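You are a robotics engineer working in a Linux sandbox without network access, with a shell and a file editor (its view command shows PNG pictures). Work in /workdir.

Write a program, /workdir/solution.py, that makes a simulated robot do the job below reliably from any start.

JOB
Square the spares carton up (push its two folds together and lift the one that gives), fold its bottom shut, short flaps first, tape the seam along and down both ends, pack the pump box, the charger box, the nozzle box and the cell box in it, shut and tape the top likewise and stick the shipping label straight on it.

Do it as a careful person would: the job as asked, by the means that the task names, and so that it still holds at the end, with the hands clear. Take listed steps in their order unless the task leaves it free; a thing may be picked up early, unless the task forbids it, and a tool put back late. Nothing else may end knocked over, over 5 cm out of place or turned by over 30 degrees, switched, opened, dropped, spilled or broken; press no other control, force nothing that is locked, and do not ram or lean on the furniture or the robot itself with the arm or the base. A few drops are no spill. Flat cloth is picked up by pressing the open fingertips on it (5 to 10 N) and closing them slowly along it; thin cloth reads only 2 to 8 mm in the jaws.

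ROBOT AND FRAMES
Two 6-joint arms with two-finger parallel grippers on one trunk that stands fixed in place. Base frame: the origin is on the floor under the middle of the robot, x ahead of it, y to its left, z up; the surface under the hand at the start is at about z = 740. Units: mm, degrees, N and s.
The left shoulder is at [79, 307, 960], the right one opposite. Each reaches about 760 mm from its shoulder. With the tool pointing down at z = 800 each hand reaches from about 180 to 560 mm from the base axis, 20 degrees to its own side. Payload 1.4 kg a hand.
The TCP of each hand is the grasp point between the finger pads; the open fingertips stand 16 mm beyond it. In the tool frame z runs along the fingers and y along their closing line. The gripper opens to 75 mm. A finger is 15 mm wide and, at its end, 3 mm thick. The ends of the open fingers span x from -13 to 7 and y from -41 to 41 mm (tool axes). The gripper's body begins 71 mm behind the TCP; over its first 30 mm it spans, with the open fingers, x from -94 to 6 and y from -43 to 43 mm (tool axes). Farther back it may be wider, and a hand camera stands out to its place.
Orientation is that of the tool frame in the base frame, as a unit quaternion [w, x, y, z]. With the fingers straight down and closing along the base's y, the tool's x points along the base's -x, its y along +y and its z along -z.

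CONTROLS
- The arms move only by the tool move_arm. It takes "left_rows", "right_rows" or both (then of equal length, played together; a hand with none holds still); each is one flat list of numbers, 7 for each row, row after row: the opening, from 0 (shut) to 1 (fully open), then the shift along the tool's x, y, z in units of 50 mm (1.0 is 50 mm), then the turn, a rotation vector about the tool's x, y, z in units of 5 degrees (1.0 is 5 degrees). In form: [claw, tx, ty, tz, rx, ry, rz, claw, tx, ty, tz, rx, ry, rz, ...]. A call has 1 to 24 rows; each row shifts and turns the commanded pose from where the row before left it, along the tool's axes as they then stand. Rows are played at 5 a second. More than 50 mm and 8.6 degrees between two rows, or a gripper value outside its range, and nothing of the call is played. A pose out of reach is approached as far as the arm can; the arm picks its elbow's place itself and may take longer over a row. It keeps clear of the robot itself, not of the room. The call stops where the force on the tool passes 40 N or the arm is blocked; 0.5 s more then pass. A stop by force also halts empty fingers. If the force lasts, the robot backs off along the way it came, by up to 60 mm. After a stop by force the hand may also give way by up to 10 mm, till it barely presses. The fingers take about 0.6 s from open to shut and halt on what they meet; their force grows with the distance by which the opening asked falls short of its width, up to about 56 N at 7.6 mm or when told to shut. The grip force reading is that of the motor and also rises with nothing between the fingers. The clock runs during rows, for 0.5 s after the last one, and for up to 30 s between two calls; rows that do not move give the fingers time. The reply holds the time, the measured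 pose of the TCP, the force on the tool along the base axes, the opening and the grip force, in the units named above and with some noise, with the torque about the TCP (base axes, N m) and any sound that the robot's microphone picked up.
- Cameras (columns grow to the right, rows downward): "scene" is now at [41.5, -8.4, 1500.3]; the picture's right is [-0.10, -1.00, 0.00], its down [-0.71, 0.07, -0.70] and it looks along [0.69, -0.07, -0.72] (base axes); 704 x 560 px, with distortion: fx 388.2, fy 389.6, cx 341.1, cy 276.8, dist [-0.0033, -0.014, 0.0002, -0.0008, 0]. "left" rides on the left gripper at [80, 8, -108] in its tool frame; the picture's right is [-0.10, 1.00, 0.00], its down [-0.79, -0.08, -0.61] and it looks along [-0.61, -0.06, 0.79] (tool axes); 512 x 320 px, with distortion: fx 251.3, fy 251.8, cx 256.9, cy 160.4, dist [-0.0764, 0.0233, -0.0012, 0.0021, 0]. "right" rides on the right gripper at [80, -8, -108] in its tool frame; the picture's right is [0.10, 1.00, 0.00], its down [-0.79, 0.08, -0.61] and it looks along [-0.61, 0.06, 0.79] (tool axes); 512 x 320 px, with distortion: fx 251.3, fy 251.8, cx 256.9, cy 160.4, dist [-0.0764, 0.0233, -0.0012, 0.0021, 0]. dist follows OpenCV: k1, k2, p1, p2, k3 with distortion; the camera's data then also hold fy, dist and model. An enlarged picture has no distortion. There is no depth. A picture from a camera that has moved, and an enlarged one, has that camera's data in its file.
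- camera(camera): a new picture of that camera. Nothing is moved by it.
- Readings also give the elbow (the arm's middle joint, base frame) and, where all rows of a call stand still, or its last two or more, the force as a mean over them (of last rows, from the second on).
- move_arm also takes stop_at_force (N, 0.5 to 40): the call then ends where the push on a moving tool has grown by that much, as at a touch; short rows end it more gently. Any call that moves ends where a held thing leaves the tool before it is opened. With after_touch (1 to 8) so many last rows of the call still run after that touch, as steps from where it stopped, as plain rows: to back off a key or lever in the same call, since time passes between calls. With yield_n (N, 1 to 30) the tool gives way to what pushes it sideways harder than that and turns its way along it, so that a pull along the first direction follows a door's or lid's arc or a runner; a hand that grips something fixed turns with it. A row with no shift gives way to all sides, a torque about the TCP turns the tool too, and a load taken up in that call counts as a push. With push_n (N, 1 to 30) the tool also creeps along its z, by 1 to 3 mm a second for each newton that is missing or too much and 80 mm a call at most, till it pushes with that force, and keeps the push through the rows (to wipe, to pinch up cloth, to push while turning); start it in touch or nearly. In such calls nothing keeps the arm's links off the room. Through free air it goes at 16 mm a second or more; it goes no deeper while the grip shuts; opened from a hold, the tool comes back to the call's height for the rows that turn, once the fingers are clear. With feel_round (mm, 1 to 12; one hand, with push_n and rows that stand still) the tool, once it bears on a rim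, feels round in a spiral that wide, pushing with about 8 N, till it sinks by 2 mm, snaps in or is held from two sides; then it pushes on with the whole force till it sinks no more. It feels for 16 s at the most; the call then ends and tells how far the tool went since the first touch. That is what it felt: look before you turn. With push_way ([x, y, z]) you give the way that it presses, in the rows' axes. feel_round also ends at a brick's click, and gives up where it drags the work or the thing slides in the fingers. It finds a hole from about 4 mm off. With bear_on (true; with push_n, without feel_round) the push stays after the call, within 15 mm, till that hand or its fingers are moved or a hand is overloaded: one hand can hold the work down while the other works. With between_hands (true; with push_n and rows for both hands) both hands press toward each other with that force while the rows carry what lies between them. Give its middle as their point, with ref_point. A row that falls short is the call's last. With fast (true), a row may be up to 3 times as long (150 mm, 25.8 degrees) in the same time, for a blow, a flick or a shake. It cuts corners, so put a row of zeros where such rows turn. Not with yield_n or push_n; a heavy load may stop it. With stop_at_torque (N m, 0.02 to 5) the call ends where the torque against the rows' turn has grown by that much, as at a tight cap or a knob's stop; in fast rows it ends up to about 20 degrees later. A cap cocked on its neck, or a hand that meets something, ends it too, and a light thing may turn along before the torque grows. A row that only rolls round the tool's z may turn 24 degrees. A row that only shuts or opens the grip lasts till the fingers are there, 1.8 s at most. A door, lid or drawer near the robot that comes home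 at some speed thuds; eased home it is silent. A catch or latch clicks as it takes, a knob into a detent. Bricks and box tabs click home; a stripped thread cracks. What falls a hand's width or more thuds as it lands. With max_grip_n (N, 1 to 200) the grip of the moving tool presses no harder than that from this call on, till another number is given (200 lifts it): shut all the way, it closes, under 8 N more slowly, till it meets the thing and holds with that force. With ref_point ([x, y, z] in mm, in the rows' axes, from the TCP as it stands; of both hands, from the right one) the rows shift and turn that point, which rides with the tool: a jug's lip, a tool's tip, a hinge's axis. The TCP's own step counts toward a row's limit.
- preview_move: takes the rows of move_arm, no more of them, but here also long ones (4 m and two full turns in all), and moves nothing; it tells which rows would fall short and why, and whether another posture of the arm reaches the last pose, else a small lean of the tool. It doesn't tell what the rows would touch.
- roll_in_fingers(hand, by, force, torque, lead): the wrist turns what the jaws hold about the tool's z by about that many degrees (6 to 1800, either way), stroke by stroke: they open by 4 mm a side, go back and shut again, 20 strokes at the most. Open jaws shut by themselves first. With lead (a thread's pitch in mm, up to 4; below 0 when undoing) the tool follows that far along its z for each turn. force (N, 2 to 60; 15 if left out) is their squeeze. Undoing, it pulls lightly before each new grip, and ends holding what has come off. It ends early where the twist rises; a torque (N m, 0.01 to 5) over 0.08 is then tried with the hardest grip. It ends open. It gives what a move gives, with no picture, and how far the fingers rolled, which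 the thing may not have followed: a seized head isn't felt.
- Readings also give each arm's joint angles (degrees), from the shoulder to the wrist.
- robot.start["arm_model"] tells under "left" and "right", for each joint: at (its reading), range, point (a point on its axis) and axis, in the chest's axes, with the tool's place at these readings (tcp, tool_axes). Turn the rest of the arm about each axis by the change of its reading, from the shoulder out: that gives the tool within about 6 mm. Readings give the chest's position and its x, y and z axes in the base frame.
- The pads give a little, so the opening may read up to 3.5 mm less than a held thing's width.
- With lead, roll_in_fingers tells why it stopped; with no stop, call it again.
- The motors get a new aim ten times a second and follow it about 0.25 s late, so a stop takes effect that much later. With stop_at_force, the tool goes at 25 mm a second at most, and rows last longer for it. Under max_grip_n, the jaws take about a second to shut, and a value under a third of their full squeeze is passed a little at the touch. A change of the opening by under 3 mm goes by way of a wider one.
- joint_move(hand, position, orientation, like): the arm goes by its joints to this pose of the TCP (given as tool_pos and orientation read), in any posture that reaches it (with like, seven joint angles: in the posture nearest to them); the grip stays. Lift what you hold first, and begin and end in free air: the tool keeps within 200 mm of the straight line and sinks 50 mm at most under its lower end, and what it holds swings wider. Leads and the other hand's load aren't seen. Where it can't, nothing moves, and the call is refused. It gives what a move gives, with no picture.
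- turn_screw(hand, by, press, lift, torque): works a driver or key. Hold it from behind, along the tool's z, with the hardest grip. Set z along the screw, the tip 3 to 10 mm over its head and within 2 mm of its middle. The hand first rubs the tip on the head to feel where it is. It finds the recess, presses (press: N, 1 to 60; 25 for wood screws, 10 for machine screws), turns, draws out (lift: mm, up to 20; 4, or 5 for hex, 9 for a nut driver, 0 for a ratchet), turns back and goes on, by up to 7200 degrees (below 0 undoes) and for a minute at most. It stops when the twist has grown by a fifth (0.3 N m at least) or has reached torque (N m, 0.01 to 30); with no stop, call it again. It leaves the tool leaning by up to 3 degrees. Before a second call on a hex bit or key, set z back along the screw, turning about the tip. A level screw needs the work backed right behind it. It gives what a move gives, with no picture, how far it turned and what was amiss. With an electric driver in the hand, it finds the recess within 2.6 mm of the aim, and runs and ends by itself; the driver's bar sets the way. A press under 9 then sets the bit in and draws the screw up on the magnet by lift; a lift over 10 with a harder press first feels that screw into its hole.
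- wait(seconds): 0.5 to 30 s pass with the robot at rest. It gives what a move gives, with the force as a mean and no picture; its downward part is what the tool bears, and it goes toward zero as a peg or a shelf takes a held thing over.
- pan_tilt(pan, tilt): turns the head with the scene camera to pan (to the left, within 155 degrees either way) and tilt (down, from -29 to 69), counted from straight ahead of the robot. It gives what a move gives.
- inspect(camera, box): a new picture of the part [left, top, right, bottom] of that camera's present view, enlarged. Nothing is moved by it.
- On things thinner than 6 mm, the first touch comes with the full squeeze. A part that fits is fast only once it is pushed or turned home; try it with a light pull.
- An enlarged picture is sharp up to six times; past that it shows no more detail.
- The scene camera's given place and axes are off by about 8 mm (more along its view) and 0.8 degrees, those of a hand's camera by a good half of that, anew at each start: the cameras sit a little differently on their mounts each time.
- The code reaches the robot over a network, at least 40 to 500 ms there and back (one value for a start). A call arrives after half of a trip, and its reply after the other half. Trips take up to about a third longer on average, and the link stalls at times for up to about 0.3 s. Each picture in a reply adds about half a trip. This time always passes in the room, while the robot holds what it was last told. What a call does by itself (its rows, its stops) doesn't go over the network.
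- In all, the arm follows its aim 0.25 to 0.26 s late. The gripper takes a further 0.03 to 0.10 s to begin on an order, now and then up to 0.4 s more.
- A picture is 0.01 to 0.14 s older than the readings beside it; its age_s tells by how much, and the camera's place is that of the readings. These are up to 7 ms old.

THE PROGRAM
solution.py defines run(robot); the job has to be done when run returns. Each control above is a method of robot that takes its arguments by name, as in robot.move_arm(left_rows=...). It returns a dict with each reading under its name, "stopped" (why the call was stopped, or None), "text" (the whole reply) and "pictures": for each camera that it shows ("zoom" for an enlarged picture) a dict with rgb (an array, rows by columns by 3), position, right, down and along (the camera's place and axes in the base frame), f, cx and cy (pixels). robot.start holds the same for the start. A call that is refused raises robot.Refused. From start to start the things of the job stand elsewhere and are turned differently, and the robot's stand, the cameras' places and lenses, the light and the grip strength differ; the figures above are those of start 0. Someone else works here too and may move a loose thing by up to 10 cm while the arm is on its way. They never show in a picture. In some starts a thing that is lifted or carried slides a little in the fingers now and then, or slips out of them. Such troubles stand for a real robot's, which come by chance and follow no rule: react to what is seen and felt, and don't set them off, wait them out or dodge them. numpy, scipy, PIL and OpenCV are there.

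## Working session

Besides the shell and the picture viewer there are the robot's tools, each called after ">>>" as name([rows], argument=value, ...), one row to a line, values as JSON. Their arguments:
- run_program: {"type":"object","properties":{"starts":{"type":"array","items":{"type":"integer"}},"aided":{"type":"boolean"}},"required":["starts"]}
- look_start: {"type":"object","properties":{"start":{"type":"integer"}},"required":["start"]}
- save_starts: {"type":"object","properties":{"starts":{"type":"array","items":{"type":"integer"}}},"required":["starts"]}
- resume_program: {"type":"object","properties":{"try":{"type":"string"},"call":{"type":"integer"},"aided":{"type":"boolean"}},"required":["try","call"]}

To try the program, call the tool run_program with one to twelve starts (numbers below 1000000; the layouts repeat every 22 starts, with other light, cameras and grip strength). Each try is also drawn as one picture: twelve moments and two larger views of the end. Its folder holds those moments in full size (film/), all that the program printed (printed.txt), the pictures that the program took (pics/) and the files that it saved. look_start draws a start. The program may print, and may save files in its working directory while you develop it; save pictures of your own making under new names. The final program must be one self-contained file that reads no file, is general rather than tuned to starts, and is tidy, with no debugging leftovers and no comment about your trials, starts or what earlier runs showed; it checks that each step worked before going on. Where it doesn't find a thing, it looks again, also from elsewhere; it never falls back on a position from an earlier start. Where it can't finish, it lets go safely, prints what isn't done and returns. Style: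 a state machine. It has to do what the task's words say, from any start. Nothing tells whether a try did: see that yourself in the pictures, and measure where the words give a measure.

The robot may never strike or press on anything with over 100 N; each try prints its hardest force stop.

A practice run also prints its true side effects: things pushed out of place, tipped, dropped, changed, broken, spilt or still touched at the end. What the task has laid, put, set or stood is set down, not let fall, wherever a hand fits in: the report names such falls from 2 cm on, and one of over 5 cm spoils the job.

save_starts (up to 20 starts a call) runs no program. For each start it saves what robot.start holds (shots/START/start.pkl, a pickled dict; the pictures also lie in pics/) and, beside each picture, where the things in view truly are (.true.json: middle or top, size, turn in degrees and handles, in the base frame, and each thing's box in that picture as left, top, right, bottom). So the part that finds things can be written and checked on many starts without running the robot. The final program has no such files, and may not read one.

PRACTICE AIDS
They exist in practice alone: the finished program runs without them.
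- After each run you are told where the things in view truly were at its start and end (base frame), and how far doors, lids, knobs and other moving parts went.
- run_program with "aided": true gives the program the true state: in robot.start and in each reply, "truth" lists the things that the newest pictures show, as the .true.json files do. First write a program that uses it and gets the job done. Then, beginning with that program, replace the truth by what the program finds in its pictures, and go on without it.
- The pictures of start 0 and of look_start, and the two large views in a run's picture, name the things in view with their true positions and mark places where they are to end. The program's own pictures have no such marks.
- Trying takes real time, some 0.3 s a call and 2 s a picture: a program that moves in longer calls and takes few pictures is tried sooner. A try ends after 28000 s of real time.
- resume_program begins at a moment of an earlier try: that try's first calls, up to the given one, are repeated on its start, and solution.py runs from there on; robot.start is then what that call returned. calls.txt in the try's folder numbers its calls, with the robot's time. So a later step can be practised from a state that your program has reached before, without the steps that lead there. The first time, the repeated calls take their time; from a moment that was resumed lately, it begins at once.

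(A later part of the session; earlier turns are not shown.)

```bash
cd /workdir; sed -n 88,256p src/6_job.py; sed -n 845,897p src/6_job.py; sed -n 1040,1262p src/6_job.py
```

```text
class Job:
    """The state machine: each state does one step and names the next."""

    def __init__(self, robot):
        self.body = Body(robot)
        self.left, self.right = self.body.arms
        self.eyes = Eyes(self.body)
        self.carton = self.gun_home = self.label = self.leaflet = self.table = self.spot = None
        self.lying = {}  # the gun and the boxes, as long as they lie on the table
        self.lost = set()  # those of them that have to be looked for anew
        self.packed = {}
        self.strip_cut = False  # whether the roller got to the end of its way with the last strip
        self.label_slant = 0.0  # how the fingers are turned on the label
        self.held = {}  # for each hand that holds something
        self.rest = dict.fromkeys(self.body.arms, PARKED)
        self.to_do = list(STEPS)
        self.visits = Counter()
        self.mishaps = (Trouble, robot.Refused, ValueError, IndexError)  # the last two: a search has come up empty

    def run(self):
        state = self.start
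        while state:
            state = self.step(state)

    def step(self, state):
        """Runs one state. After trouble the hands come clear and the state looks and tries again."""
        name = state.__name__
        self.visits[name] += 1
        if self.visits[name] > MOST_VISITS:
            return self.give_up()
        try:
            if self.lying and state != self.survey:
                self.look_round()
                self.lay_leftovers()
            try:
                return state()
            except InTheWay as trouble:
                print(f"{name}: {trouble}")
                self.make_way(trouble.name, trouble.balls)
                return state
        except self.mishaps as trouble:
            print(f"{name}: {trouble}")
            self.come_clear()
            return getattr(self, AFTER_TROUBLE.get(name, name))

    def done(self, step):
        self.to_do = list(STEPS[STEPS.index(step) + 1:])

    def give_up(self):
        """Lays down what the hands hold and tells what is left undone."""
        for arm, held in list(self.held.items()):
            try:
                self.lay(arm, held.origin, check=False)
            except self.mishaps as trouble:
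                print(f"the {held.name} is still in the {arm.name} hand: {trouble}")
        self.come_clear()
        print("Not done: " + "; ".join(self.to_do))

    def come_clear(self):
        """Takes the push off, draws the hands back and parks them; what has slipped from them counts as lost."""
        for arm, held in list(self.held.items()):
            if arm.width < held.grip.width - 6:
                self.forget(arm)
                self.lying[held.name] = held.origin
                self.lost.add(held.name)
        busy = [arm for arm in self.body.arms if np.abs(arm.told - self.rest[arm]).max() > 8]
        for arm in busy:
            self.body.reset(arm)
        for arm in busy:
            try:
                back = UP - arm.pose()[1][:, 2]
                self.body.move({arm: arm.bearing(arm.nudged(arm.read, back * 30))}, pace=10.0)
                self.park(arm)
            except self.mishaps as trouble:
                print(f"the {arm.name} arm did not come clear: {trouble}")

    def lay_leftovers(self):
        """Lays down what a hand was carrying when trouble came."""
        if self.left in self.held:
            name, _, origin = self.held[self.left]
            self.ferry(name, lambda places: np.linalg.norm(places.centre - origin.centre, axis=-1) / 200)
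        if self.right in self.held and self.held[self.right].name != "gun":
            self.lay(self.right, self.held[self.right].origin)
            self.park()
        if self.right in self.held and self.held[self.right].grip in CARRYING_GRIPS:
            self.move_gun(self.gun_rest())

    # ---- the room, and getting about in it

    def room(self, but=None):
        """Everything that stands about, apart from the carton and from the thing named."""
        beside = Block(vec(500, self.table[1, 1] + 325, TABLE_Z), EYE, vec(330, 300, 50))  # whatever lies next to the table
        blocks = [TABLE, beside] + leaflet_blocks(*self.leaflet) + [feeder_block(self.label)]
        return blocks + [block for name, thing in self.lying.items() if name != but for block in blocks_of(thing)]

    def need_room(self, plans, limit=ROOMY, but=None):
        """Makes sure that plans are roomy enough to be tried; less will do where new looks have brought no better."""
        gaps = {name: min(arm.clearance(plan.free, blocks_of(thing), opening=0).min() for arm, plan in plans.items())
                for name, thing in self.lying.items() if name != but}
        tightest = min(gaps, key=gaps.get, default=None)
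        if tightest and gaps[tightest] < (4 if total_cost(plans) < limit else 12) and self.may_move(tightest):
            raise InTheWay(tightest, thinned(np.vstack([arm.balls(plan.free, 0)[0] for arm, plan in plans.items()])))
        if total_cost(plans) > limit * (1 if self.visits["lacking room"] < 3 else 2):
            self.visits["lacking room"] += 1
            raise Trouble("no room for the hands")

    def need_floor(self, carton):
        """Makes sure that nothing lies where the carton is to come."""
        for name, thing in self.lying.items():
            balls = placed(GUN_BALLS, thing.centre, thing.axes) if name == "gun" else box_balls(thing)
            if gaps_to_blocks(balls, carton.blocks()).min() < 10 and self.may_move(name):
                raise InTheWay(name, vec(*carton.middle()[:2], TABLE_Z, 165)[None])

    def may_move(self, name):
        return self.visits["moving the " + name] < 3 and not self.held

    def travel(self, arm, goal, but=None, pace=40.0):
        """Takes one arm to goal through free air; where it is hemmed in, it rises a little first."""
        other = self.body.other(arm)
        blocks = self.room(but) + self.carton.blocks()
        if arm.unsure:
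            self.body.reset(arm)
        way = arm.route(goal, blocks, other.balls()[0])
        if way is None and arm.berth(arm.read, blocks, other.balls()[0]) < 15:
            self.body.move({arm: arm.bearing(arm.nudged(arm.read, UP * 30))}, pace=10.0)
            way = arm.route(goal, blocks, other.balls()[0])
        if way is None:
            raise Trouble(f"no way for the {arm.name} arm")
        self.body.move({arm: arm.bearing(way)}, pace=pace if arm.load is NO_LOAD else 25.0)

    def approach(self, arm, goal):
        """Takes one arm close to the things, and makes sure that none has been moved meanwhile."""
        self.travel(arm, goal)
        for name in self.eyes.missing(self.lying | {"carton": self.carton}):
            raise Trouble(f"the {name} is no longer where it was")

    def look_round(self):
        for name in self.lost.union(self.eyes.missing(self.lying | {"carton": self.carton})):
            self.look_at(name)
            self.lost.discard(name)

    def look_at(self, name, loose=()):
        """Finds the carton, the gun or a box where it is now; loose names the flaps to be measured."""
        if name == "carton":
            standing = isinstance(self.carton, Carton)
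            self.carton = self.eyes.carton(self.carton, loose) if standing else self.eyes.tube(self.carton)
            return self.carton
        if name == "gun":
            self.lying[name] = self.eyes.gun(self.lying.get(name))
        else:
            others = [self.carton] + [self.lying[key] for key in self.lying if key == "gun"]
            self.lying[name] = self.eyes.box(name, self.lying.get(name), others)
        return self.lying[name]

    def park(self, *arms):
        """An empty hand goes aside; one that holds something goes back to where it lifted that."""
        for arm in arms or self.body.arms:
            if np.abs(arm.told - self.rest[arm]).max() > 8:
                self.travel(arm, self.rest[arm])

    def backed_off(self, arm, q, away, blocks, opening=None):
        """The roomiest posture a little way back from a touch."""
        back = -arm.pose(q)[1][:, 2]
        shifts = [unit(way) * far for way in (away, away + back, away + UP, away + back + UP, 3 * away + back)
                  for far in (18, 30, 45)]
        choices = np.array([move(q, shift) for move in (arm.shifted, arm.nudged) for shift in shifts])
        gained, bent = (arm.tip(choices) - arm.tip(q)) @ away, np.abs(choices - q).max(1)
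        return choices[np.argmin(arm.cost(choices, choices, blocks, opening=opening) + 3 * np.exp(-gained / 6) + bent / 300)]

        self.park()

    # ---- taking things up and putting them down

    def grip_cost(self, arm, name, thing, grip):
        """How tight it is to take or lay a thing there (or at each of many places) with that grip."""
        q = arm.joints(*grip.tool_pose(thing.centre, thing.axes))
        both = np.array([q, arm.shifted(q, UP * 50)])
        return arm.cost(both, both, self.room(name) + self.carton.blocks(), opening=grip.width + 26).max(0)

    def take(self, arm, name, grip):
        thing = self.lying[name]
        q = arm.joints(*grip.tool_pose(thing.centre, thing.axes))
        arm.opening = arm.width = grip.width + 26
        self.approach(arm, arm.shifted(q, UP * 50))
        self.body.trim(arm, q)
        self.close_on(arm, Held(name, grip, thing))
        del self.lying[name]
        if name == "gun":
            self.gun_home = self.gun_home or thing
        self.rest[arm] = arm.shifted(q, UP * 25)
        self.body.move({arm: arm.bearing(self.rest[arm])}, pace=8.0)

    def close_on(self, arm, held):
        opening = arm.opening
        self.body.grip(arm, 0.0, 200 if held.name == "gun" else 35)
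        self.trace("grip", held.name, arm.width)
        if not -4.5 < arm.width - held.grip.width < 3:
            self.body.grip(arm, opening)
            self.lost.update({held.name} & set(self.lying))
            raise Trouble(f"the {held.name} is not between the fingers")
        self.held[arm], arm.load = held, held.grip.load

    def forget(self, arm):
        self.rest[arm], arm.load = PARKED, NO_LOAD
        return self.held.pop(arm)

    def release(self, arm, play):
        self.body.grip(arm, self.forget(arm).grip.width + play)

    def lay(self, arm, place, check=True):
        """Sets what a hand holds down on the table."""
        name, grip, _ = self.held[arm]
        q = arm.joints(*grip.tool_pose(place.centre, place.axes))
        (self.approach if check else self.travel)(arm, arm.shifted(q, UP * 25))
        self.trace("load", name)
        self.body.move({arm: [arm.bearing(q), arm.shifted(q, -UP * 3)]}, pace=5.0)
        self.release(arm, 26)
        self.lying[name] = place
        self.body.move({arm: arm.shifted(q, UP * 50)})

    # ---- packing

        self.body.move({arm: arm.told})
        self.trace("set", name)
        self.come_out(way)
        self.park(arm)
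        return self.pack

    def make_way(self, name, balls):
        """Lays a thing where it is clear of some balls and of the carton."""
        self.visits["moving the " + name] += 1
        if name == "gun":
            self.move_gun(self.gun_aside(balls))
            return

        spot = self.work_spot(name) if self.spot is None else self.spot

        def crowding(places):
            gaps = np.minimum(gaps_to_balls(box_balls(places), balls), gaps_to_blocks(box_balls(places), self.carton.blocks()))
            left_of_it = places.centre[:, 1] - spot[1] - HALF_LENGTH
            return 2 * np.exp(-gaps.min(-1).clip(-40) / 40) + np.exp((70 - left_of_it).clip(max=80) / 30)

        self.ferry(name, crowding)

    def free_room(self, name, balls):
        """How far a thing would lie from the others and from the table's edges; balls fill it at each of some places."""
        near, far = self.table
        inside = np.minimum(balls[..., :2] - near, far + (40, 0) - balls[..., :2]).min(-1) - balls[..., 3]
        return np.minimum(gaps_to_blocks(balls, self.room(name)[1:] + self.carton.blocks()), inside).min(-1)

    def ferry(self, name, wish):
        """The left hand lays a box elsewhere on the table; wish tells the cost of places. False if there is none."""
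        arm, (near, far) = self.left, self.table
        if arm in self.held:
            box, taking = self.held[arm].origin, [(0.0, self.held[arm].grip)]
        else:
            box = self.lying[name]
            taking = sorted(((self.grip_cost(arm, name, box, grip) + abs(grip.axes[0, 2]) / 3, grip)
                             for grip in leaning_grips(box)), key=lambda option: option[0])
        if taking[0][0] > 2.5 and self.visits["dragging the " + name] < 3:
            self.drag_box(name)
            return True
        x, y, yaw = np.array(list(itertools.product(np.arange(near[0] + 35, far[0] + 20, 20),
                                                    np.arange(far[1] - 35, far[1] - 480, -20), range(0, 360, 30)))).T
        places = Block(np.column_stack([x, y, 0 * x + box.centre[2]]), yawed(yaw), box.half)
        gaps = self.free_room(name, box_balls(places))
        places, gaps = some_of(places, gaps >= min(8, gaps.max())), gaps[gaps >= min(8, gaps.max())]
        costs = np.exp((5 - gaps) / 12) + wish(places)
        places, costs = some_of(places, np.argsort(costs)[:800]), np.sort(costs)[:800]
        costs = np.array([cost + costs + self.grip_cost(arm, name, places, grip) for cost, grip in taking[:5]])
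        which, where = np.unravel_index(costs.argmin(), costs.shape)
        grip, place = taking[which][1], some_of(places, where)
        self.note("ferry", {arm: Plan([arm.joints(*grip.tool_pose(b.centre, b.axes)) for b in (box, place)], 0, (), costs.min())})
        if costs.min() > ROOMY:
            return False
        if arm not in self.held:
            self.take(arm, name, grip)
        self.lay(arm, place)
        self.park(arm)
        return True

    def drag_box(self, name):
        """Draws a box that can't be gripped where it lies to where it can; pressed behind its middle, it won't tip."""
        box = self.lying[name]
        shifts = np.vstack([CIRCLE * far for far in (30, 55, 80, 105, 130)])
        gaps = np.min([self.free_room(name, box_balls(box._replace(centre=box.centre + shifts * share)))
                       for share in (0.25, 0.5, 0.75, 1)], 0)
        goals = box._replace(centre=box.centre + shifts)
        costs = np.min([self.grip_cost(self.left, name, goals, grip) for grip in leaning_grips(box)], 0)
        shift = shifts[np.argmin(costs + np.exp(np.minimum(-gaps / 6, 3)) + np.linalg.norm(shifts, axis=1) / 200)]
        behind = box.axes[:, 1] * (unit(shift) @ box.axes[:, 1]) * box.half[1] / 2
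        point, blocks = box.centre + UP * box.half[2] - behind, self.room(name) + self.carton.blocks()
        touches = [Touch(point + shift * share, -UP, (unit(shift) * 0.55 * (share > 0) - UP) * 3.5, blocks, how=GRIPPING)
                   for share in np.linspace(0, 1, 4)]
        plans, arm = roomiest(lambda arm: ({arm: arm.plan(touches)}, arm), zip(self.body.arms))
        self.visits["dragging the " + name] += 1
        self.engage(plans, but=name)
        self.lost.add(name)
        self.play(plans)
        self.let_go({arm: UP})
        self.park(arm)

    # ---- the tape gun

    def gun_cost(self, gun, grip):
        return self.grip_cost(self.right, "gun", gun, grip)

    def gun_aside(self, avoid):
        """A place for the gun that is well clear of some balls and of the carton."""
        gun, (near, far) = self.lying["gun"], self.table
        x, y, yaw = np.array(list(itertools.product(np.arange(near[0], far[0], 25), near[1] + np.arange(30, 260, 15),
                                                    range(-45, 91, 15)))).T
        places = Block(np.column_stack([x, y, 0 * x + gun.centre[2]]), yawed(yaw), None)
        balls = placed(GUN_BALLS, places.centre, places.axes)
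        costs = (np.exp((-self.free_room("gun", balls) / 8).clip(max=10)) + np.abs(yaw - gun.yaw) / 300
                 + np.exp(((22 - gaps_to_balls(balls, avoid).min(-1)) / 14).clip(max=10))
                 + 3 * np.exp(-gaps_to_blocks(balls, self.carton.blocks()).min(-1).clip(0) / 90))
        best = np.argsort(costs)[:600]
        costs = costs[best] + np.min([self.gun_cost(gun, grip) + self.gun_cost(some_of(places, best), grip)
                                      for grip in CARRYING_GRIPS], 0)
        return Gun(*(numbers[best[costs.argmin()]] for numbers in (x, y, yaw)))

    def gun_rest(self):
        """A place near its own, clear of the carton, where the hand can take the gun either way round."""
        home, room, options = self.gun_home or self.lying["gun"], self.room("gun")[1:] + self.carton.blocks(), []
        avoid, roll = vec(*self.carton.middle()[:2], TABLE_Z, 200)[None], home.centre + home.axes @ ROLL
        for dx, dy, yaw in itertools.product(range(-120, 21, 20), range(-20, 81, 25), range(30, 101, 10)):
            gun = Gun(*(roll + vec(dx, dy, 0) - yawed(yaw) @ ROLL)[:2], yaw)
            balls = placed(GUN_BALLS, gun.centre, gun.axes)
            gap = min(gaps_to_blocks(balls, room).min(), gaps_to_balls(balls, avoid).min())
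            cost = self.gun_cost(gun, TAPING_GRIP) + math.exp(min(10, (15 - gap) / 15))
            options.append((cost + abs(yaw - home.yaw) / 400 - dx / 1000, gun))
        return min(options, key=lambda option: option[0])[1]

    def move_gun(self, goal):
        """Lifts the gun a little and lays it elsewhere."""
        if self.right not in self.held:
            costs = [self.gun_cost(self.lying["gun"], grip) + self.gun_cost(goal, grip) for grip in CARRYING_GRIPS]
            if min(costs) > 2 * ROOMY:
                self.lost.add("gun")
                raise Trouble("the gun is out of reach")
            self.take(self.right, "gun", CARRYING_GRIPS[np.argmin(costs)])
        self.lay(self.right, goal)
        self.park()

    def fetch_gun(self):
        """Takes the gun with the hand's camera toward the roll; it is turned first if the wrist can't do that."""
        if self.right in self.held:
            return self.tape
        if self.gun_cost(self.look_at("gun"), TAPING_GRIP) < 1.5:
            self.take(self.right, "gun", TAPING_GRIP)
            return self.tape
        self.move_gun(self.gun_rest())
        return self.fetch_gun

    def tape(self):
        """The left hand holds the flaps shut while the roller goes up one end, along the seam and down the other."""
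        left, right, body = self.left, self.right, self.body
        if right not in self.held:
            return self.fetch_gun
        self.park(left)
        carton = self.look_at("carton", LONG_FLAPS)
        _, steps = self.plan_taping(carton)
        self.need_room({left: steps["anchor"]})
        self.travel(right, Roller(body, carton).path(IN_SIGHT)[0][0])
        grip = self.eyes.grip_on_gun(right)
        self.trace("gun", grip)
        self.engage({left: steps["hold"]})
        self.play({left: steps["hold"]})
        carton = self.carton = carton.folded(far=90, near=90)
        if left.tip()[2] > carton.top[2] + 14:
            raise Trouble("the long flaps are not held shut")
        roller, self.strip_cut = Roller(body, carton, grip), False
        self.travel(right, roller.path(AT_THE_START)[0][0])
        roller.go(AT_THE_START * 2)
        if not roller.go(UP_THE_END):
            raise Trouble("the tape has not taken hold")
        roller.go(ON_TO_THE_TOP)
        left.opening = FULL_OPENING
        self.let_go({left: UP})
        self.engage({left: steps["anchor"]})
        self.play({left: steps["anchor"]})
        roller.go(ALONG_THE_TOP)
        expected = roller.shift[1]
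        roller.go(OVER_THE_END)
        roller.shift[2] -= max(0, roller.shift[1] - expected - 3)  # an end met early: the roller is higher than thought
        roller.go(DOWN_THE_END + CUTTING)
        self.strip_cut = True
        roller.go(OFF_THE_END)
        self.let_go({left: UP})
        return self.put_gun_down

    def put_gun_down(self):
        self.park(self.left)
        if self.right in self.held:
            self.move_gun(self.gun_rest())
        return self.check_tape

    def check_tape(self):
        """A seam gets another strip unless the last was rolled to its end and is seen along it and down the end."""
        carton = self.look_at("carton", LONG_FLAPS)
        if not (self.strip_cut and self.eyes.taped(carton)):
            print("the seam is not taped all along")
            return self.fold_long if self.visits["tape"] < MOST_STRIPS else self.give_up()
        self.carton = carton.folded(**dict.fromkeys(SIDES, 90))
        self.done("tape the bottom" if carton.stilts else "tape the top")
        self.visits.clear()
        self.strip_cut = False
        return self.lay_down if carton.stilts else self.put_gun_back

    def put_gun_back(self):
        gun, home = self.look_at("gun"), self.gun_home
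        if np.linalg.norm(gun.centre - home.centre) < 25 and abs(wrap(gun.yaw - home.yaw)) < 12:
            return self.fetch_label
        self.move_gun(home)
        return self.put_gun_back

    def plan_taping(self, carton):
        """The cost of taping a carton that stands so, and the left hand's plans for it."""
        shut = carton.folded(**dict.fromkeys(SIDES, 90))
        room, held, self.right.load = self.room("gun"), self.right.load, TAPING_GRIP.load
        cost, swept = 0.0, {}
        for name, stations in (("hold", IN_SIGHT + AT_THE_START + UP_THE_END + ON_TO_THE_TOP),
                               ("anchor", ALONG_THE_TOP + OVER_THE_END + DOWN_THE_END + CUTTING)):
            free, pressing = Roller(self.body, carton).path(stations)
            as_drawn = gaps_to_blocks(Arm("right").balls(pressing, 22)[0], TRUNK[1:]).min()  # the robot's own guard
            cost += self.right.cost(free, pressing, room, opening=22).max() + math.exp(min((8 - as_drawn) / 6, 4))
            swept[name] = np.vstack([thinned(self.right.balls(free, 22)[0]),
                                     thinned(self.right.balls(free, 22, False)[0]) + vec(0, 0, 0, SELF_GUARD)])
        self.right.load = held
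        blocks = room + shut.blocks()
        hold = [Touch(carton.top + carton.along * 75 + UP * up, -UP, -(UP + carton.along / 6) * force, blocks, opening)
                for up, force, opening in ((60, 0, 75), (30, 7, 72), (0, 16, 62))]
        leans = itertools.product(range(-56, 57, 7), (-1, 1))
        choices = np.array([tool_axes(turn(carton.across, lean) @ -UP, carton.across * sign) for lean, sign in leans])
        steps = {"hold": self.left.plan(hold, choices, [swept["hold"]] * 3, swivel=0)}
        for along, across in ((72, 54), (80, 66), (98, 73)):
            point = carton.top + carton.along * along + carton.across * across
            anchor = [Touch(point, -UP, carton.along * 2 - UP * 17, blocks)]
            plan = self.left.plan(anchor, None, [swept["anchor"]])
            if "anchor" not in steps or plan.cost + along / 80 - 0.7 < steps["anchor"].cost:
                steps["anchor"] = plan
        return cost + total_cost(steps), steps

    # ---- the label
```

```bash
cd /workdir; cat dev/picsat.py; cat dev/mont.py; ls runs/109_start1009/pics | wc -l; ls runs/109_start1009/pics | tail -150 | head -150 | tr '\n' ' '; sed -n 120,140p src/3_things.py
```

```text
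"""picsat.py RUN t0 t1: the pictures of inspect calls between these times"""
import sys,glob,os,re
def pics(run):
    run=sorted(glob.glob('/workdir/runs/'+run+'*'),key=len)[0]
    c=[l.split() for l in open(run+'/calls.txt')];c=[x for x in c if x and x[0].isdigit() and x[3] in('inspect','camera')]
    f=sorted(glob.glob(run+'/pics/*_zoom.png')+glob.glob(run+'/pics/*_scene.png'),key=lambda f:int(os.path.basename(f).split('_')[0]))
    f=f[len(f)-len(c):]
    return [(float(x[1]),g) for x,g in zip(c,f)]
if __name__=='__main__':
    print(*[g for t,g in pics(sys.argv[1]) if float(sys.argv[2])<=t<=float(sys.argv[3])])
import sys,glob,cv2,numpy as np
def mont(files,out,cols=2,w=704):
    ims=[]
    for f in files:
        im=cv2.imread(f);im=cv2.resize(im,(w,int(im.shape[0]*w/im.shape[1])),interpolation=cv2.INTER_AREA)
        cv2.putText(im,f.split('/')[-1][:-4],(4,16),0,0.55,(0,255,255),2);ims.append(im)
    rows=[]
    for i in range(0,len(ims),cols):
        r=ims[i:i+cols];H=max(a.shape[0] for a in r)
        r=[np.pad(a,((0,H-a.shape[0]),(0,0),(0,0))) for a in r]
        while len(r)<cols:r.append(r[0]*0)
        rows.append(np.hstack(r))
    cv2.imwrite(out,np.vstack(rows))
if __name__=='__main__':
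    mont(sys.argv[3:],'/tmp/m.png',int(sys.argv[1]),int(sys.argv[2]))
634
648_zoom.json 648_zoom.png 649_zoom.json 649_zoom.png 652_zoom.json 652_zoom.png 654_zoom.json 654_zoom.png 675_zoom.json 675_zoom.png 676_zoom.json 676_zoom.png 677_zoom.json 677_zoom.png 680_zoom.json 680_zoom.png 687_zoom.json 687_zoom.png 700_zoom.json 700_zoom.png 701_zoom.json 701_zoom.png 702_zoom.json 702_zoom.png 703_zoom.json 703_zoom.png 704_zoom.json 704_zoom.png 727_zoom.json 727_zoom.png 728_zoom.json 728_zoom.png 729_zoom.json 729_zoom.png 732_zoom.json 732_zoom.png 739_zoom.json 739_zoom.png 745_zoom.json 745_zoom.png 746_zoom.json 746_zoom.png 747_zoom.json 747_zoom.png 750_zoom.json 750_zoom.png 757_zoom.json 757_zoom.png 769_zoom.json 769_zoom.png 771_zoom.json 771_zoom.png 777_zoom.json 777_zoom.png 778_zoom.json 778_zoom.png 782_zoom.json 782_zoom.png 789_zoom.json 789_zoom.png 800_zoom.json 800_zoom.png 801_zoom.json 801_zoom.png 821_zoom.json 821_zoom.png 822_zoom.json 822_zoom.png 823_zoom.json 823_zoom.png 826_zoom.json 826_zoom.png 832_zoom.json 832_zoom.png 838_zoom.json 838_zoom.png 839_zoom.json 839_zoom.png 840_zoom.json 840_zoom.png 843_zoom.json 843_zoom.png 848_zoom.json 848_zoom.png 860_zoom.json 860_zoom.png 861_zoom.json 861_zoom.png 862_zoom.json 862_zoom.png 865_zoom.json 865_zoom.png 871_zoom.json 871_zoom.png 876_zoom.json 876_zoom.png 877_zoom.json 877_zoom.png 878_zoom.json 878_zoom.png 881_zoom.json 881_zoom.png 887_zoom.json 887_zoom.png 900_zoom.json 900_zoom.png 901_zoom.json 901_zoom.png 902_zoom.json 902_zoom.png 905_zoom.json 905_zoom.png 907_zoom.json 907_zoom.png 924_zoom.json 924_zoom.png 925_zoom.json 925_zoom.png 926_zoom.json 926_zoom.png 927_zoom.json 927_zoom.png 930_zoom.json 930_zoom.png 945_zoom.json 945_zoom.png 946_zoom.json 946_zoom.png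 948_zoom.json 948_zoom.png 964_zoom.json 964_zoom.png 965_zoom.json 965_zoom.png 966_zoom.json 966_zoom.png 967_zoom.json 967_zoom.png 971_zoom.json 971_zoom.png 973_zoom.json 973_zoom.png 985_zoom.json 985_zoom.png 986_zoom.json 986_zoom.png 989_zoom.json 989_zoom.png 991_zoom.json 991_zoom.png     def solids(self):
        """Where the picture shows card: with the bottom shut, that is also between the walls."""
        sheets = self.sheets()
        return sheets if self.stilts else sheets[:4] + [np.vstack(sheets[4:])]

    def blocks(self):
        return [sheet_block(corners) for corners in self.sheets()]


ROLLER, ROLL = vec(141, -50, 0), vec(31, 8, 0)  # in the gun's own frame
ROLLER_RADIUS = 12.5
GUN_BALLS = np.vstack([string_of_balls(ROLLER - UP * 14, ROLLER + UP * 14, 3, 13), [[112, -32, 0, 22]],
                       [[*(ROLL + yawed(a) @ AHEAD * 27), 29] for a in range(0, 360, 45)],
                       string_of_balls((-15, -17, 0), (-140, -17, 0), 6, 16)])


class Gun:
    """The tape gun as it lies on the table; its own x runs from the handle to the roller."""

    def __init__(self, x, y, yaw):
        self.centre, self.yaw, self.axes = vec(x, y, TABLE_Z + 29), yaw, yawed(yaw)
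```

```bash
cd /workdir; export OMP_NUM_THREADS=1 OPENBLAS_NUM_THREADS=1; python dev/picsat.py 109_start1009 1870 1913; grep -c inspect runs/109_start1009/calls.txt; ls runs/109_start1009/pics/*.png | wc -l; ls runs/109_start1009/pics/*.png | sed 's/.*\///' | sort -n | tail -30 | tr '\n' ' '; tail -3 runs/109_start1009/calls.txt
```

```text
/workdir/runs/109_start1009/pics/1010_zoom.png /workdir/runs/109_start1009/pics/1011_zoom.png /workdir/runs/109_start1009/pics/1012_zoom.png /workdir/runs/109_start1009/pics/1013_zoom.png /workdir/runs/109_start1009/pics/1015_zoom.png /workdir/runs/109_start1009/pics/1025_zoom.png /workdir/runs/109_start1009/pics/1026_zoom.png /workdir/runs/109_start1009/pics/1027_zoom.png /workdir/runs/109_start1009/pics/1028_zoom.png /workdir/runs/109_start1009/pics/1029_zoom.png /workdir/runs/109_start1009/pics/1030_zoom.png /workdir/runs/109_start1009/pics/1031_zoom.png /workdir/runs/109_start1009/pics/1032_zoom.png
313
317
1067_zoom.png 1068_zoom.png 1069_zoom.png 1070_zoom.png 1071_zoom.png 1072_zoom.png 1073_zoom.png 1074_zoom.png 1075_zoom.png 1076_zoom.png 1077_zoom.png 1078_zoom.png 1079_zoom.png 1080_zoom.png 1081_zoom.png 1082_zoom.png 1083_zoom.png 1084_zoom.png 1085_zoom.png 1086_zoom.png 1087_zoom.png 1088_zoom.png 1089_zoom.png 1090_zoom.png 1091_zoom.png 1092_zoom.png 1093_zoom.png 1094_zoom.png 1095_zoom.png 1096_zoom.png 1028 1942.2 s inspect
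1029 1942.4 s inspect
1030 1942.7 s inspect
```

```bash
cd /workdir; python dev/mont.py 4 450 $(python dev/picsat.py 109_start1009 1870 1913)
```

```text
(no output)
```

View /tmp/m.png

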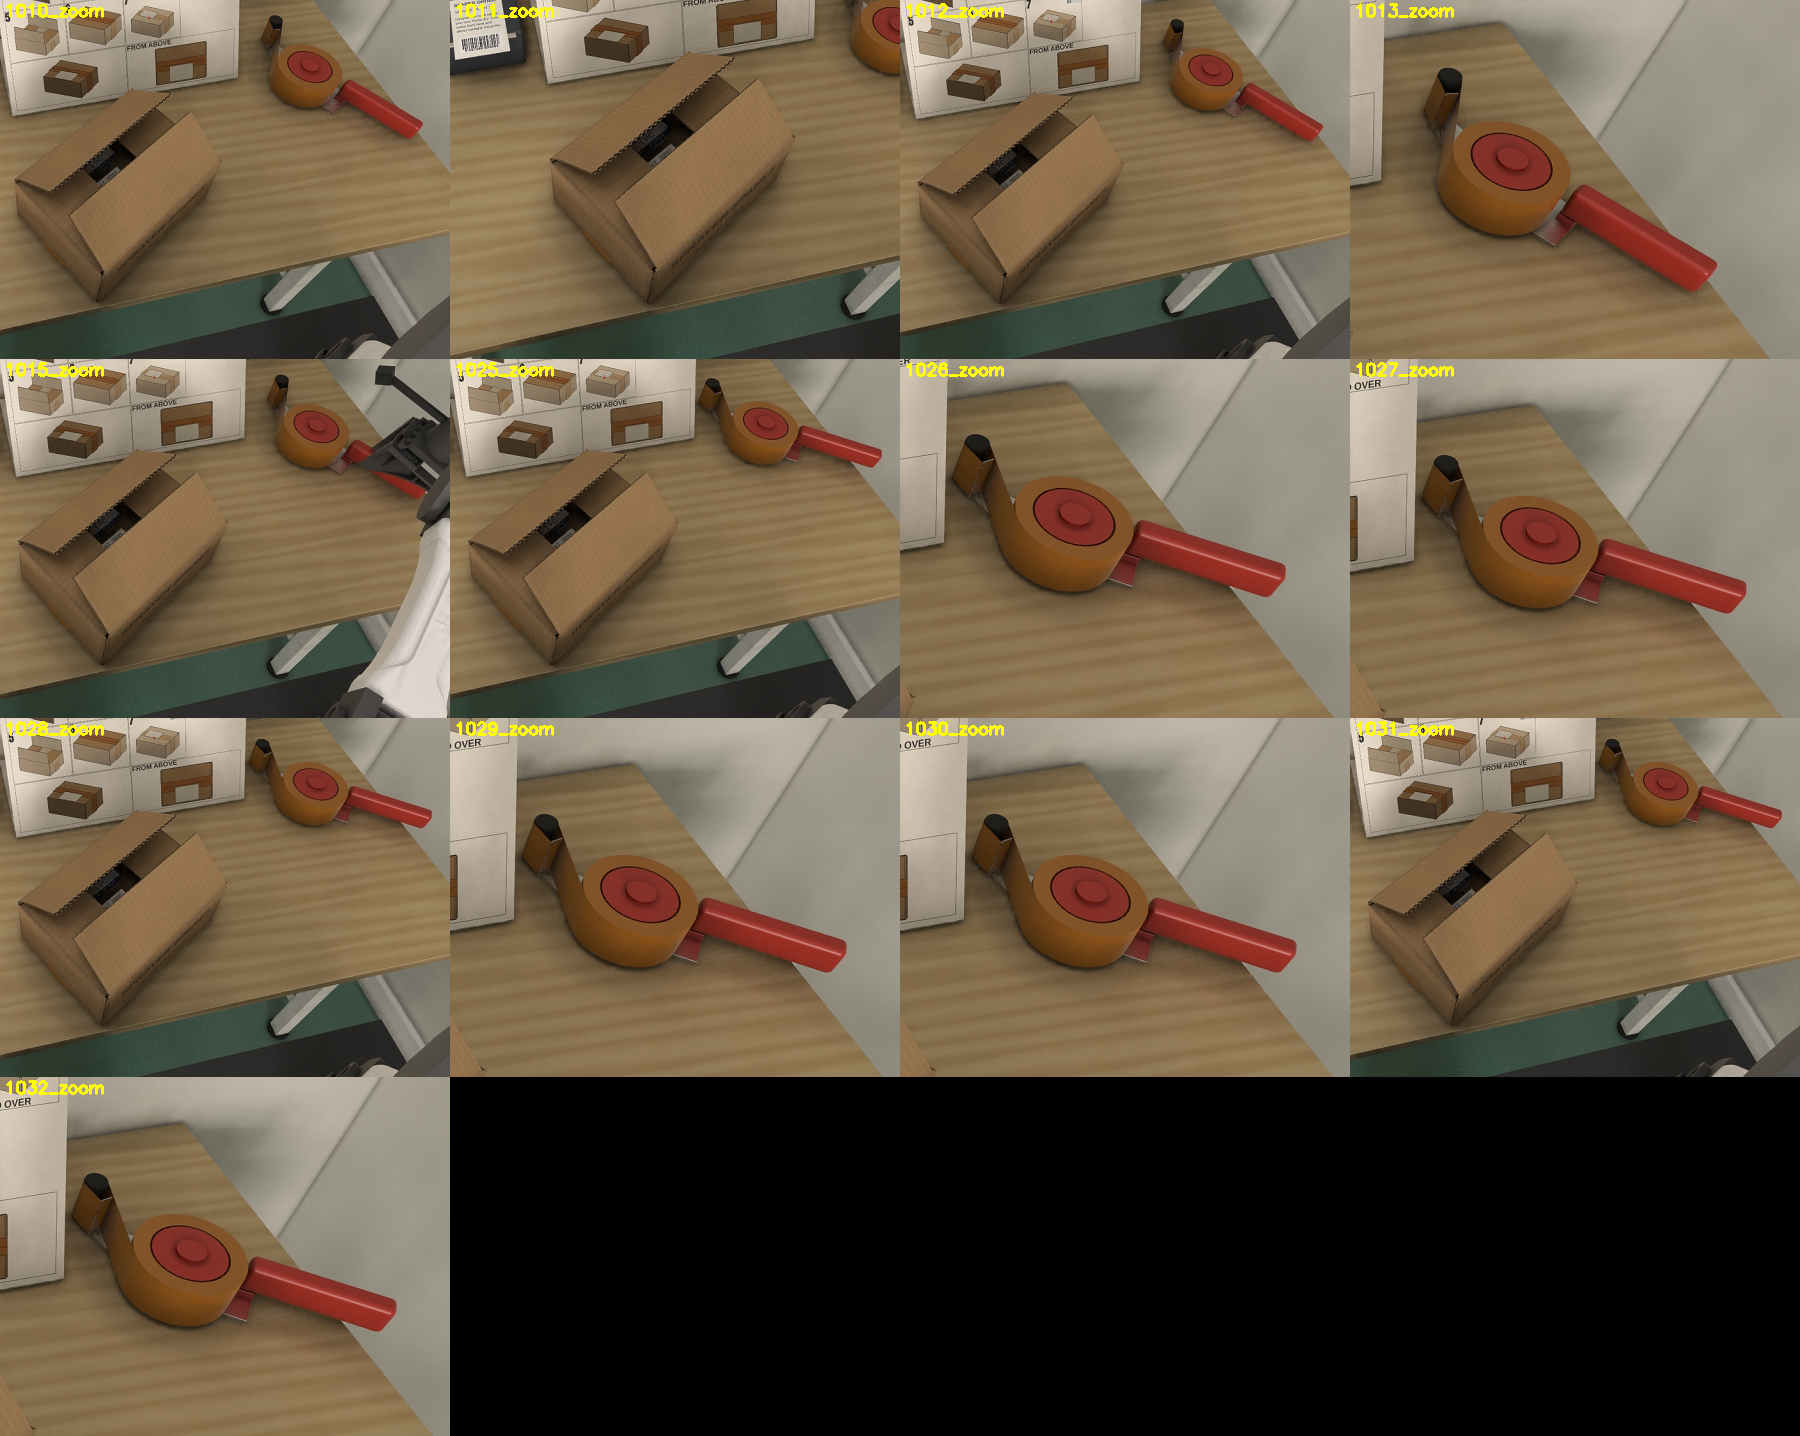

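```bash
cd /workdir; sed -n 1,86p src/6_job.py; sed -n 256,316p src/6_job.py; sed -n 915,930p src/6_job.py; grep -n "drag" src/*.py
```

```text
# ---------------------------------------------------------------------------------------------- the job

PARKED = vec(-75, -25, 140, 0, 90, 0)  # both arms stand aside like this, out of the head camera's way
TABLE = Block(vec(600, 0, TABLE_Z - 40), EYE, vec(430, 1200, 40))
ROOMY = 6.0  # a plan that costs more than this is not tried
TAPING_YAW = 33.0  # how the carton is turned for taping it
SELF_GUARD = 36.0  # how much farther the robot itself keeps a forearm from the other hand
MOST_VISITS, MOST_STRIPS = 25, 7
CREASE_HEIGHTS = (8.5, 7.0, 9.5, 5.5)  # of the right fingertip over the table, when its corner meets the crease
RUN_UP = {"left": 0.0, "right": 32.0}  # from where each fingertip is set down to where it squeezes the flat carton
FOLD_SHARES = (0, 0.1, 0.21, 0.34, 0.5, 0.67, 0.84, 1)
STEPS = ("square the carton up", "fold the bottom shut", "tape the bottom", "pack the boxes", "fold the top shut",
         "tape the top", "stick the label on")
AFTER_TROUBLE = {"pop_open": "square", "raise_walls": "square", "overbend": "square", "tape": "put_gun_down"}
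Held = namedtuple("Held", "name grip origin")

# Where each box is set down: how far across the carton, and on what height. The first two are then pushed to
# the walls, where the hand itself is too wide to set them.
LANES = {"pump": (10, 0), "charger": (-22, 0), "nozzle": (5, -2), "cell": (5, 26)}
WRIST_LANE = -26.0  # the hand leans so that the wrist keeps to this lane, with its motor short of the far flap
LABEL_ASIDE = 43.0  # from the seam
PINCH = 17.0  # how much of the label lies between the fingers

# The roller's way over the carton: its place along the seam and above the top, the gun's forward tilt,
# and the roller's push along the seam and upward.
IN_SIGHT = [(-160, 80, 10, 0, 0)]
AT_THE_START = [(-160, -50, -25, 0, 0)]
UP_THE_END = [(-132, up, -25, 5.2, 0) for up in (-50, -50, -33, -16)]
ON_TO_THE_TOP = [(-140, -6, -25, 0, 0), (-140, 21, -22, 0, 0), (-108, 23, -8, 0, 0), (-108, 11, 0, 0, -5),
                 (-108, 11, 0, 0, -7.5), (-80, 11, 0, 0, -7.5), (-50, 11, 0, 0, -7.5)]
ALONG_THE_TOP = [(-15, 11, 0, 0, -7.5), (20, 11, 5, 0, -7.5), (55, 11, 15, 0, -7.5), (85, 11, 29, 0, -7.5),
                 (105, 11, 41, 0, -7)]
OVER_THE_END = [(110, 17, 45, 0, 0), (143, 15, 50, 0, 0), (146, -28, 53, 0, 0), (128, -22, 53, -4, 0)]
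DOWN_THE_END = [(128, up, 53, -5.2, 0) for up in (-24, -37, -50)]
CUTTING = [(129, -50, 45, -4, 0), (131, -50, 35, -3, 0), (134, -50, 25, -2, 0)]
OFF_THE_END = [(150, -44, 30, 0, 0), (170, 0, 30, 0, 0), (160, 60, 20, 0, 0)]


class Roller:
    """Takes the gun's roller over a carton, and learns on the way where that really is."""

    def __init__(self, body, carton, grip=TAPING_GRIP):
        self.body, self.arm, self.carton, self.grip = body, body.right, carton, grip
        self.shift = np.zeros(3)  # from where the carton is seen to where it is felt, in its own axes
        self.aim_off = np.zeros(3)  # what makes up for the arm's sag and friction

    def path(self, stations):
        """The arm's joints for some stations, without and with the push."""
        arm, carton, free, pressing = self.arm, self.carton, [], []
        for along, up, tilt, *push in stations:
            axes = taping_axes(carton.along, tilt)
            roller = carton.top + carton.axes @ (vec(0, along, up) + self.shift + self.aim_off)
            free.append(arm.joints(*self.grip.tool_pose(roller - axes @ ROLLER, axes)))
            pressing.append(free[-1] + arm.give(free[-1], roller, carton.axes @ vec(0, *push)))
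        return np.array(free), np.array(pressing)

    def go(self, stations):
        """Goes through stations; tells whether tape was heard being laid."""
        self.body.sounds, touches = "", 0
        for station in stations:
            free, pressing = self.path([station])
            self.body.move({self.arm: self.arm.bearing(free) + pressing - free}, pace=8.0, settle=1)
            centre, axes = self.grip.thing_pose(*self.arm.pose())
            miss = (centre + axes @ ROLLER - self.carton.top) @ self.carton.axes - vec(0, *station[:2]) - self.shift
            pushing = np.sign(vec(0, *station[3:]))
            touches += pushing.any()
            if miss @ pushing < 18:  # else it has run over an edge
                self.shift += (0.8 if touches < 3 else 0.25) * miss * np.abs(pushing)
            if touches != 1:  # at the first touch, a wall that is nearer than thought also turns the roller aside
                self.aim_off -= 0.5 * miss.clip(-12, 12) * (pushing == 0)
            self.trace(station)
            if np.abs(miss * (pushing == 0)).max() > 28:
                raise Trouble("the gun is held up")
        return "rip" in self.body.sounds

    def trace(self, station):
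        pass


class InTheWay(Trouble):
    """The gun or a box lies where the hands, given as balls, have to go."""

    def __init__(self, name, balls):
        super().__init__(f"the {name} is in the way")
        self.name, self.balls = name, balls


    def pair(self, left, right, left_choices=None, right_choices=None, swivel=(24, 24)):
        """Plans both hands' touches so that they keep clear of each other; whichever first is better."""
        jobs = {self.left: (left, left_choices, swivel[0]), self.right: (right, right_choices, swivel[1])}
        best = None
        for first, second in (self.body.arms, self.body.arms[::-1]):
            touches, choices, turn_limit = jobs[first]
            plans = {first: first.plan(touches, choices, swivel=turn_limit)}
            others = [thinned(first.balls(q, touch.opening)[0]) for q, touch in zip(plans[first].free, touches)]
            touches, choices, turn_limit = jobs[second]
            plans[second] = second.plan(touches, choices, others, turn_limit)
            if best is None or total_cost(plans) < total_cost(best):
                best = plans
            if total_cost(best) < 1:
                break
        return best

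    def note(self, what, plans):
        pass

    def engage(self, plans, away=(), but=None):
        """Brings the hands to just short of their first touch, then on to it."""
        self.note("", plans)
        self.need_room(plans, but=but)
        for arm, plan in plans.items():
            touch = plan.touches[0]
            arm.opening = arm.width = touch.opening
            way = away[arm] if arm in away else -touch.into
            self.approach(arm, self.backed_off(arm, plan.free[0], way, touch.blocks, touch.opening))
        self.body.move({arm: plan.free[0] for arm, plan in plans.items()}, pace=8.0)

    def play(self, plans, steps=None, pace=8.0):
        """Makes the planned touches, or those of them that steps numbers, one after the other."""
        for k in steps or range(len(next(iter(plans.values())).free)):
            gives = {arm: arm.bearable(plan.pressing[k] - plan.free[k]) for arm, plan in plans.items()}
            for arm, plan in plans.items():
                arm.opening = plan.touches[k].opening
            try:
                self.body.move({arm: plan.free[k] + gives[arm] for arm, plan in plans.items()}, pace=pace)
            except Trouble as trouble:
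                if "blocked" not in str(trouble):
                    raise
                self.body.move({arm: plan.free[k] + 0.75 * gives[arm] for arm, plan in plans.items()}, pace=pace)
            self.trace("play", k)

    def let_go(self, away):
        """Takes the push off and backs each hand off, in the direction given for it."""
        self.body.move({arm: arm.read for arm in away}, pace=10.0, settle=1)
        blocks = self.room() + self.carton.blocks()
        self.body.move({arm: self.backed_off(arm, arm.told, way, blocks) for arm, way in away.items()}, pace=10.0)

    def feel_table(self, postures):
        """Sets the fingertips on the table; tells the postures in which they rest there."""
        down = {arm: arm.shifted(q, UP * (TABLE_Z + 2 - arm.tip(q)[2])) for arm, q in postures.items()}
        self.body.move({arm: arm.shifted(q, UP * 12) for arm, q in down.items()}, pace=10.0, settle=0)
        self.body.move({arm: q + arm.give(q, arm.pose(q)[0], -UP * 2.5) for arm, q in down.items()}, pace=3.0)
        self.trace("table", *(arm.tip()[2] for arm in down))
        return {arm: arm.read for arm in down}

    # ---- the states

        self.set_in(name, way, self.go_in(way))
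        return {"pump": self.centre_pump, "charger": self.make_room}.get(name, self.pack)

    def bring_nearer(self, name, grips):
        """Lays a box where the right hand can take it, or else takes away the one that lies there."""
        if self.ferry(name, lambda places: np.min([self.grip_cost(self.right, name, places, grip) for grip in grips], 0)):
            return
        others = [other for other in self.lying if other not in (name, "gun") and self.may_move(other)]
        if not others:
            raise Trouble(f"no way to bring the {name} box nearer")
        nearest = min(others, key=lambda other: np.linalg.norm(self.lying[other].centre - self.right.base))
        raise InTheWay(nearest, vec(*self.right.base[:2], TABLE_Z, 520)[None])

    def packing_grips(self, name):
        return [box_grip(BOX_SIZES[name] / 2, 0, side, 14 if name in ("nozzle", "cell") else 20) for side in (1, -1)]

src/6_job.py:1077:        if taking[0][0] > 2.5 and self.visits["dragging the " + name] < 3:
src/6_job.py:1078:            self.drag_box(name)
src/6_job.py:1099:    def drag_box(self, name):
src/6_job.py:1113:        self.visits["dragging the " + name] += 1
```

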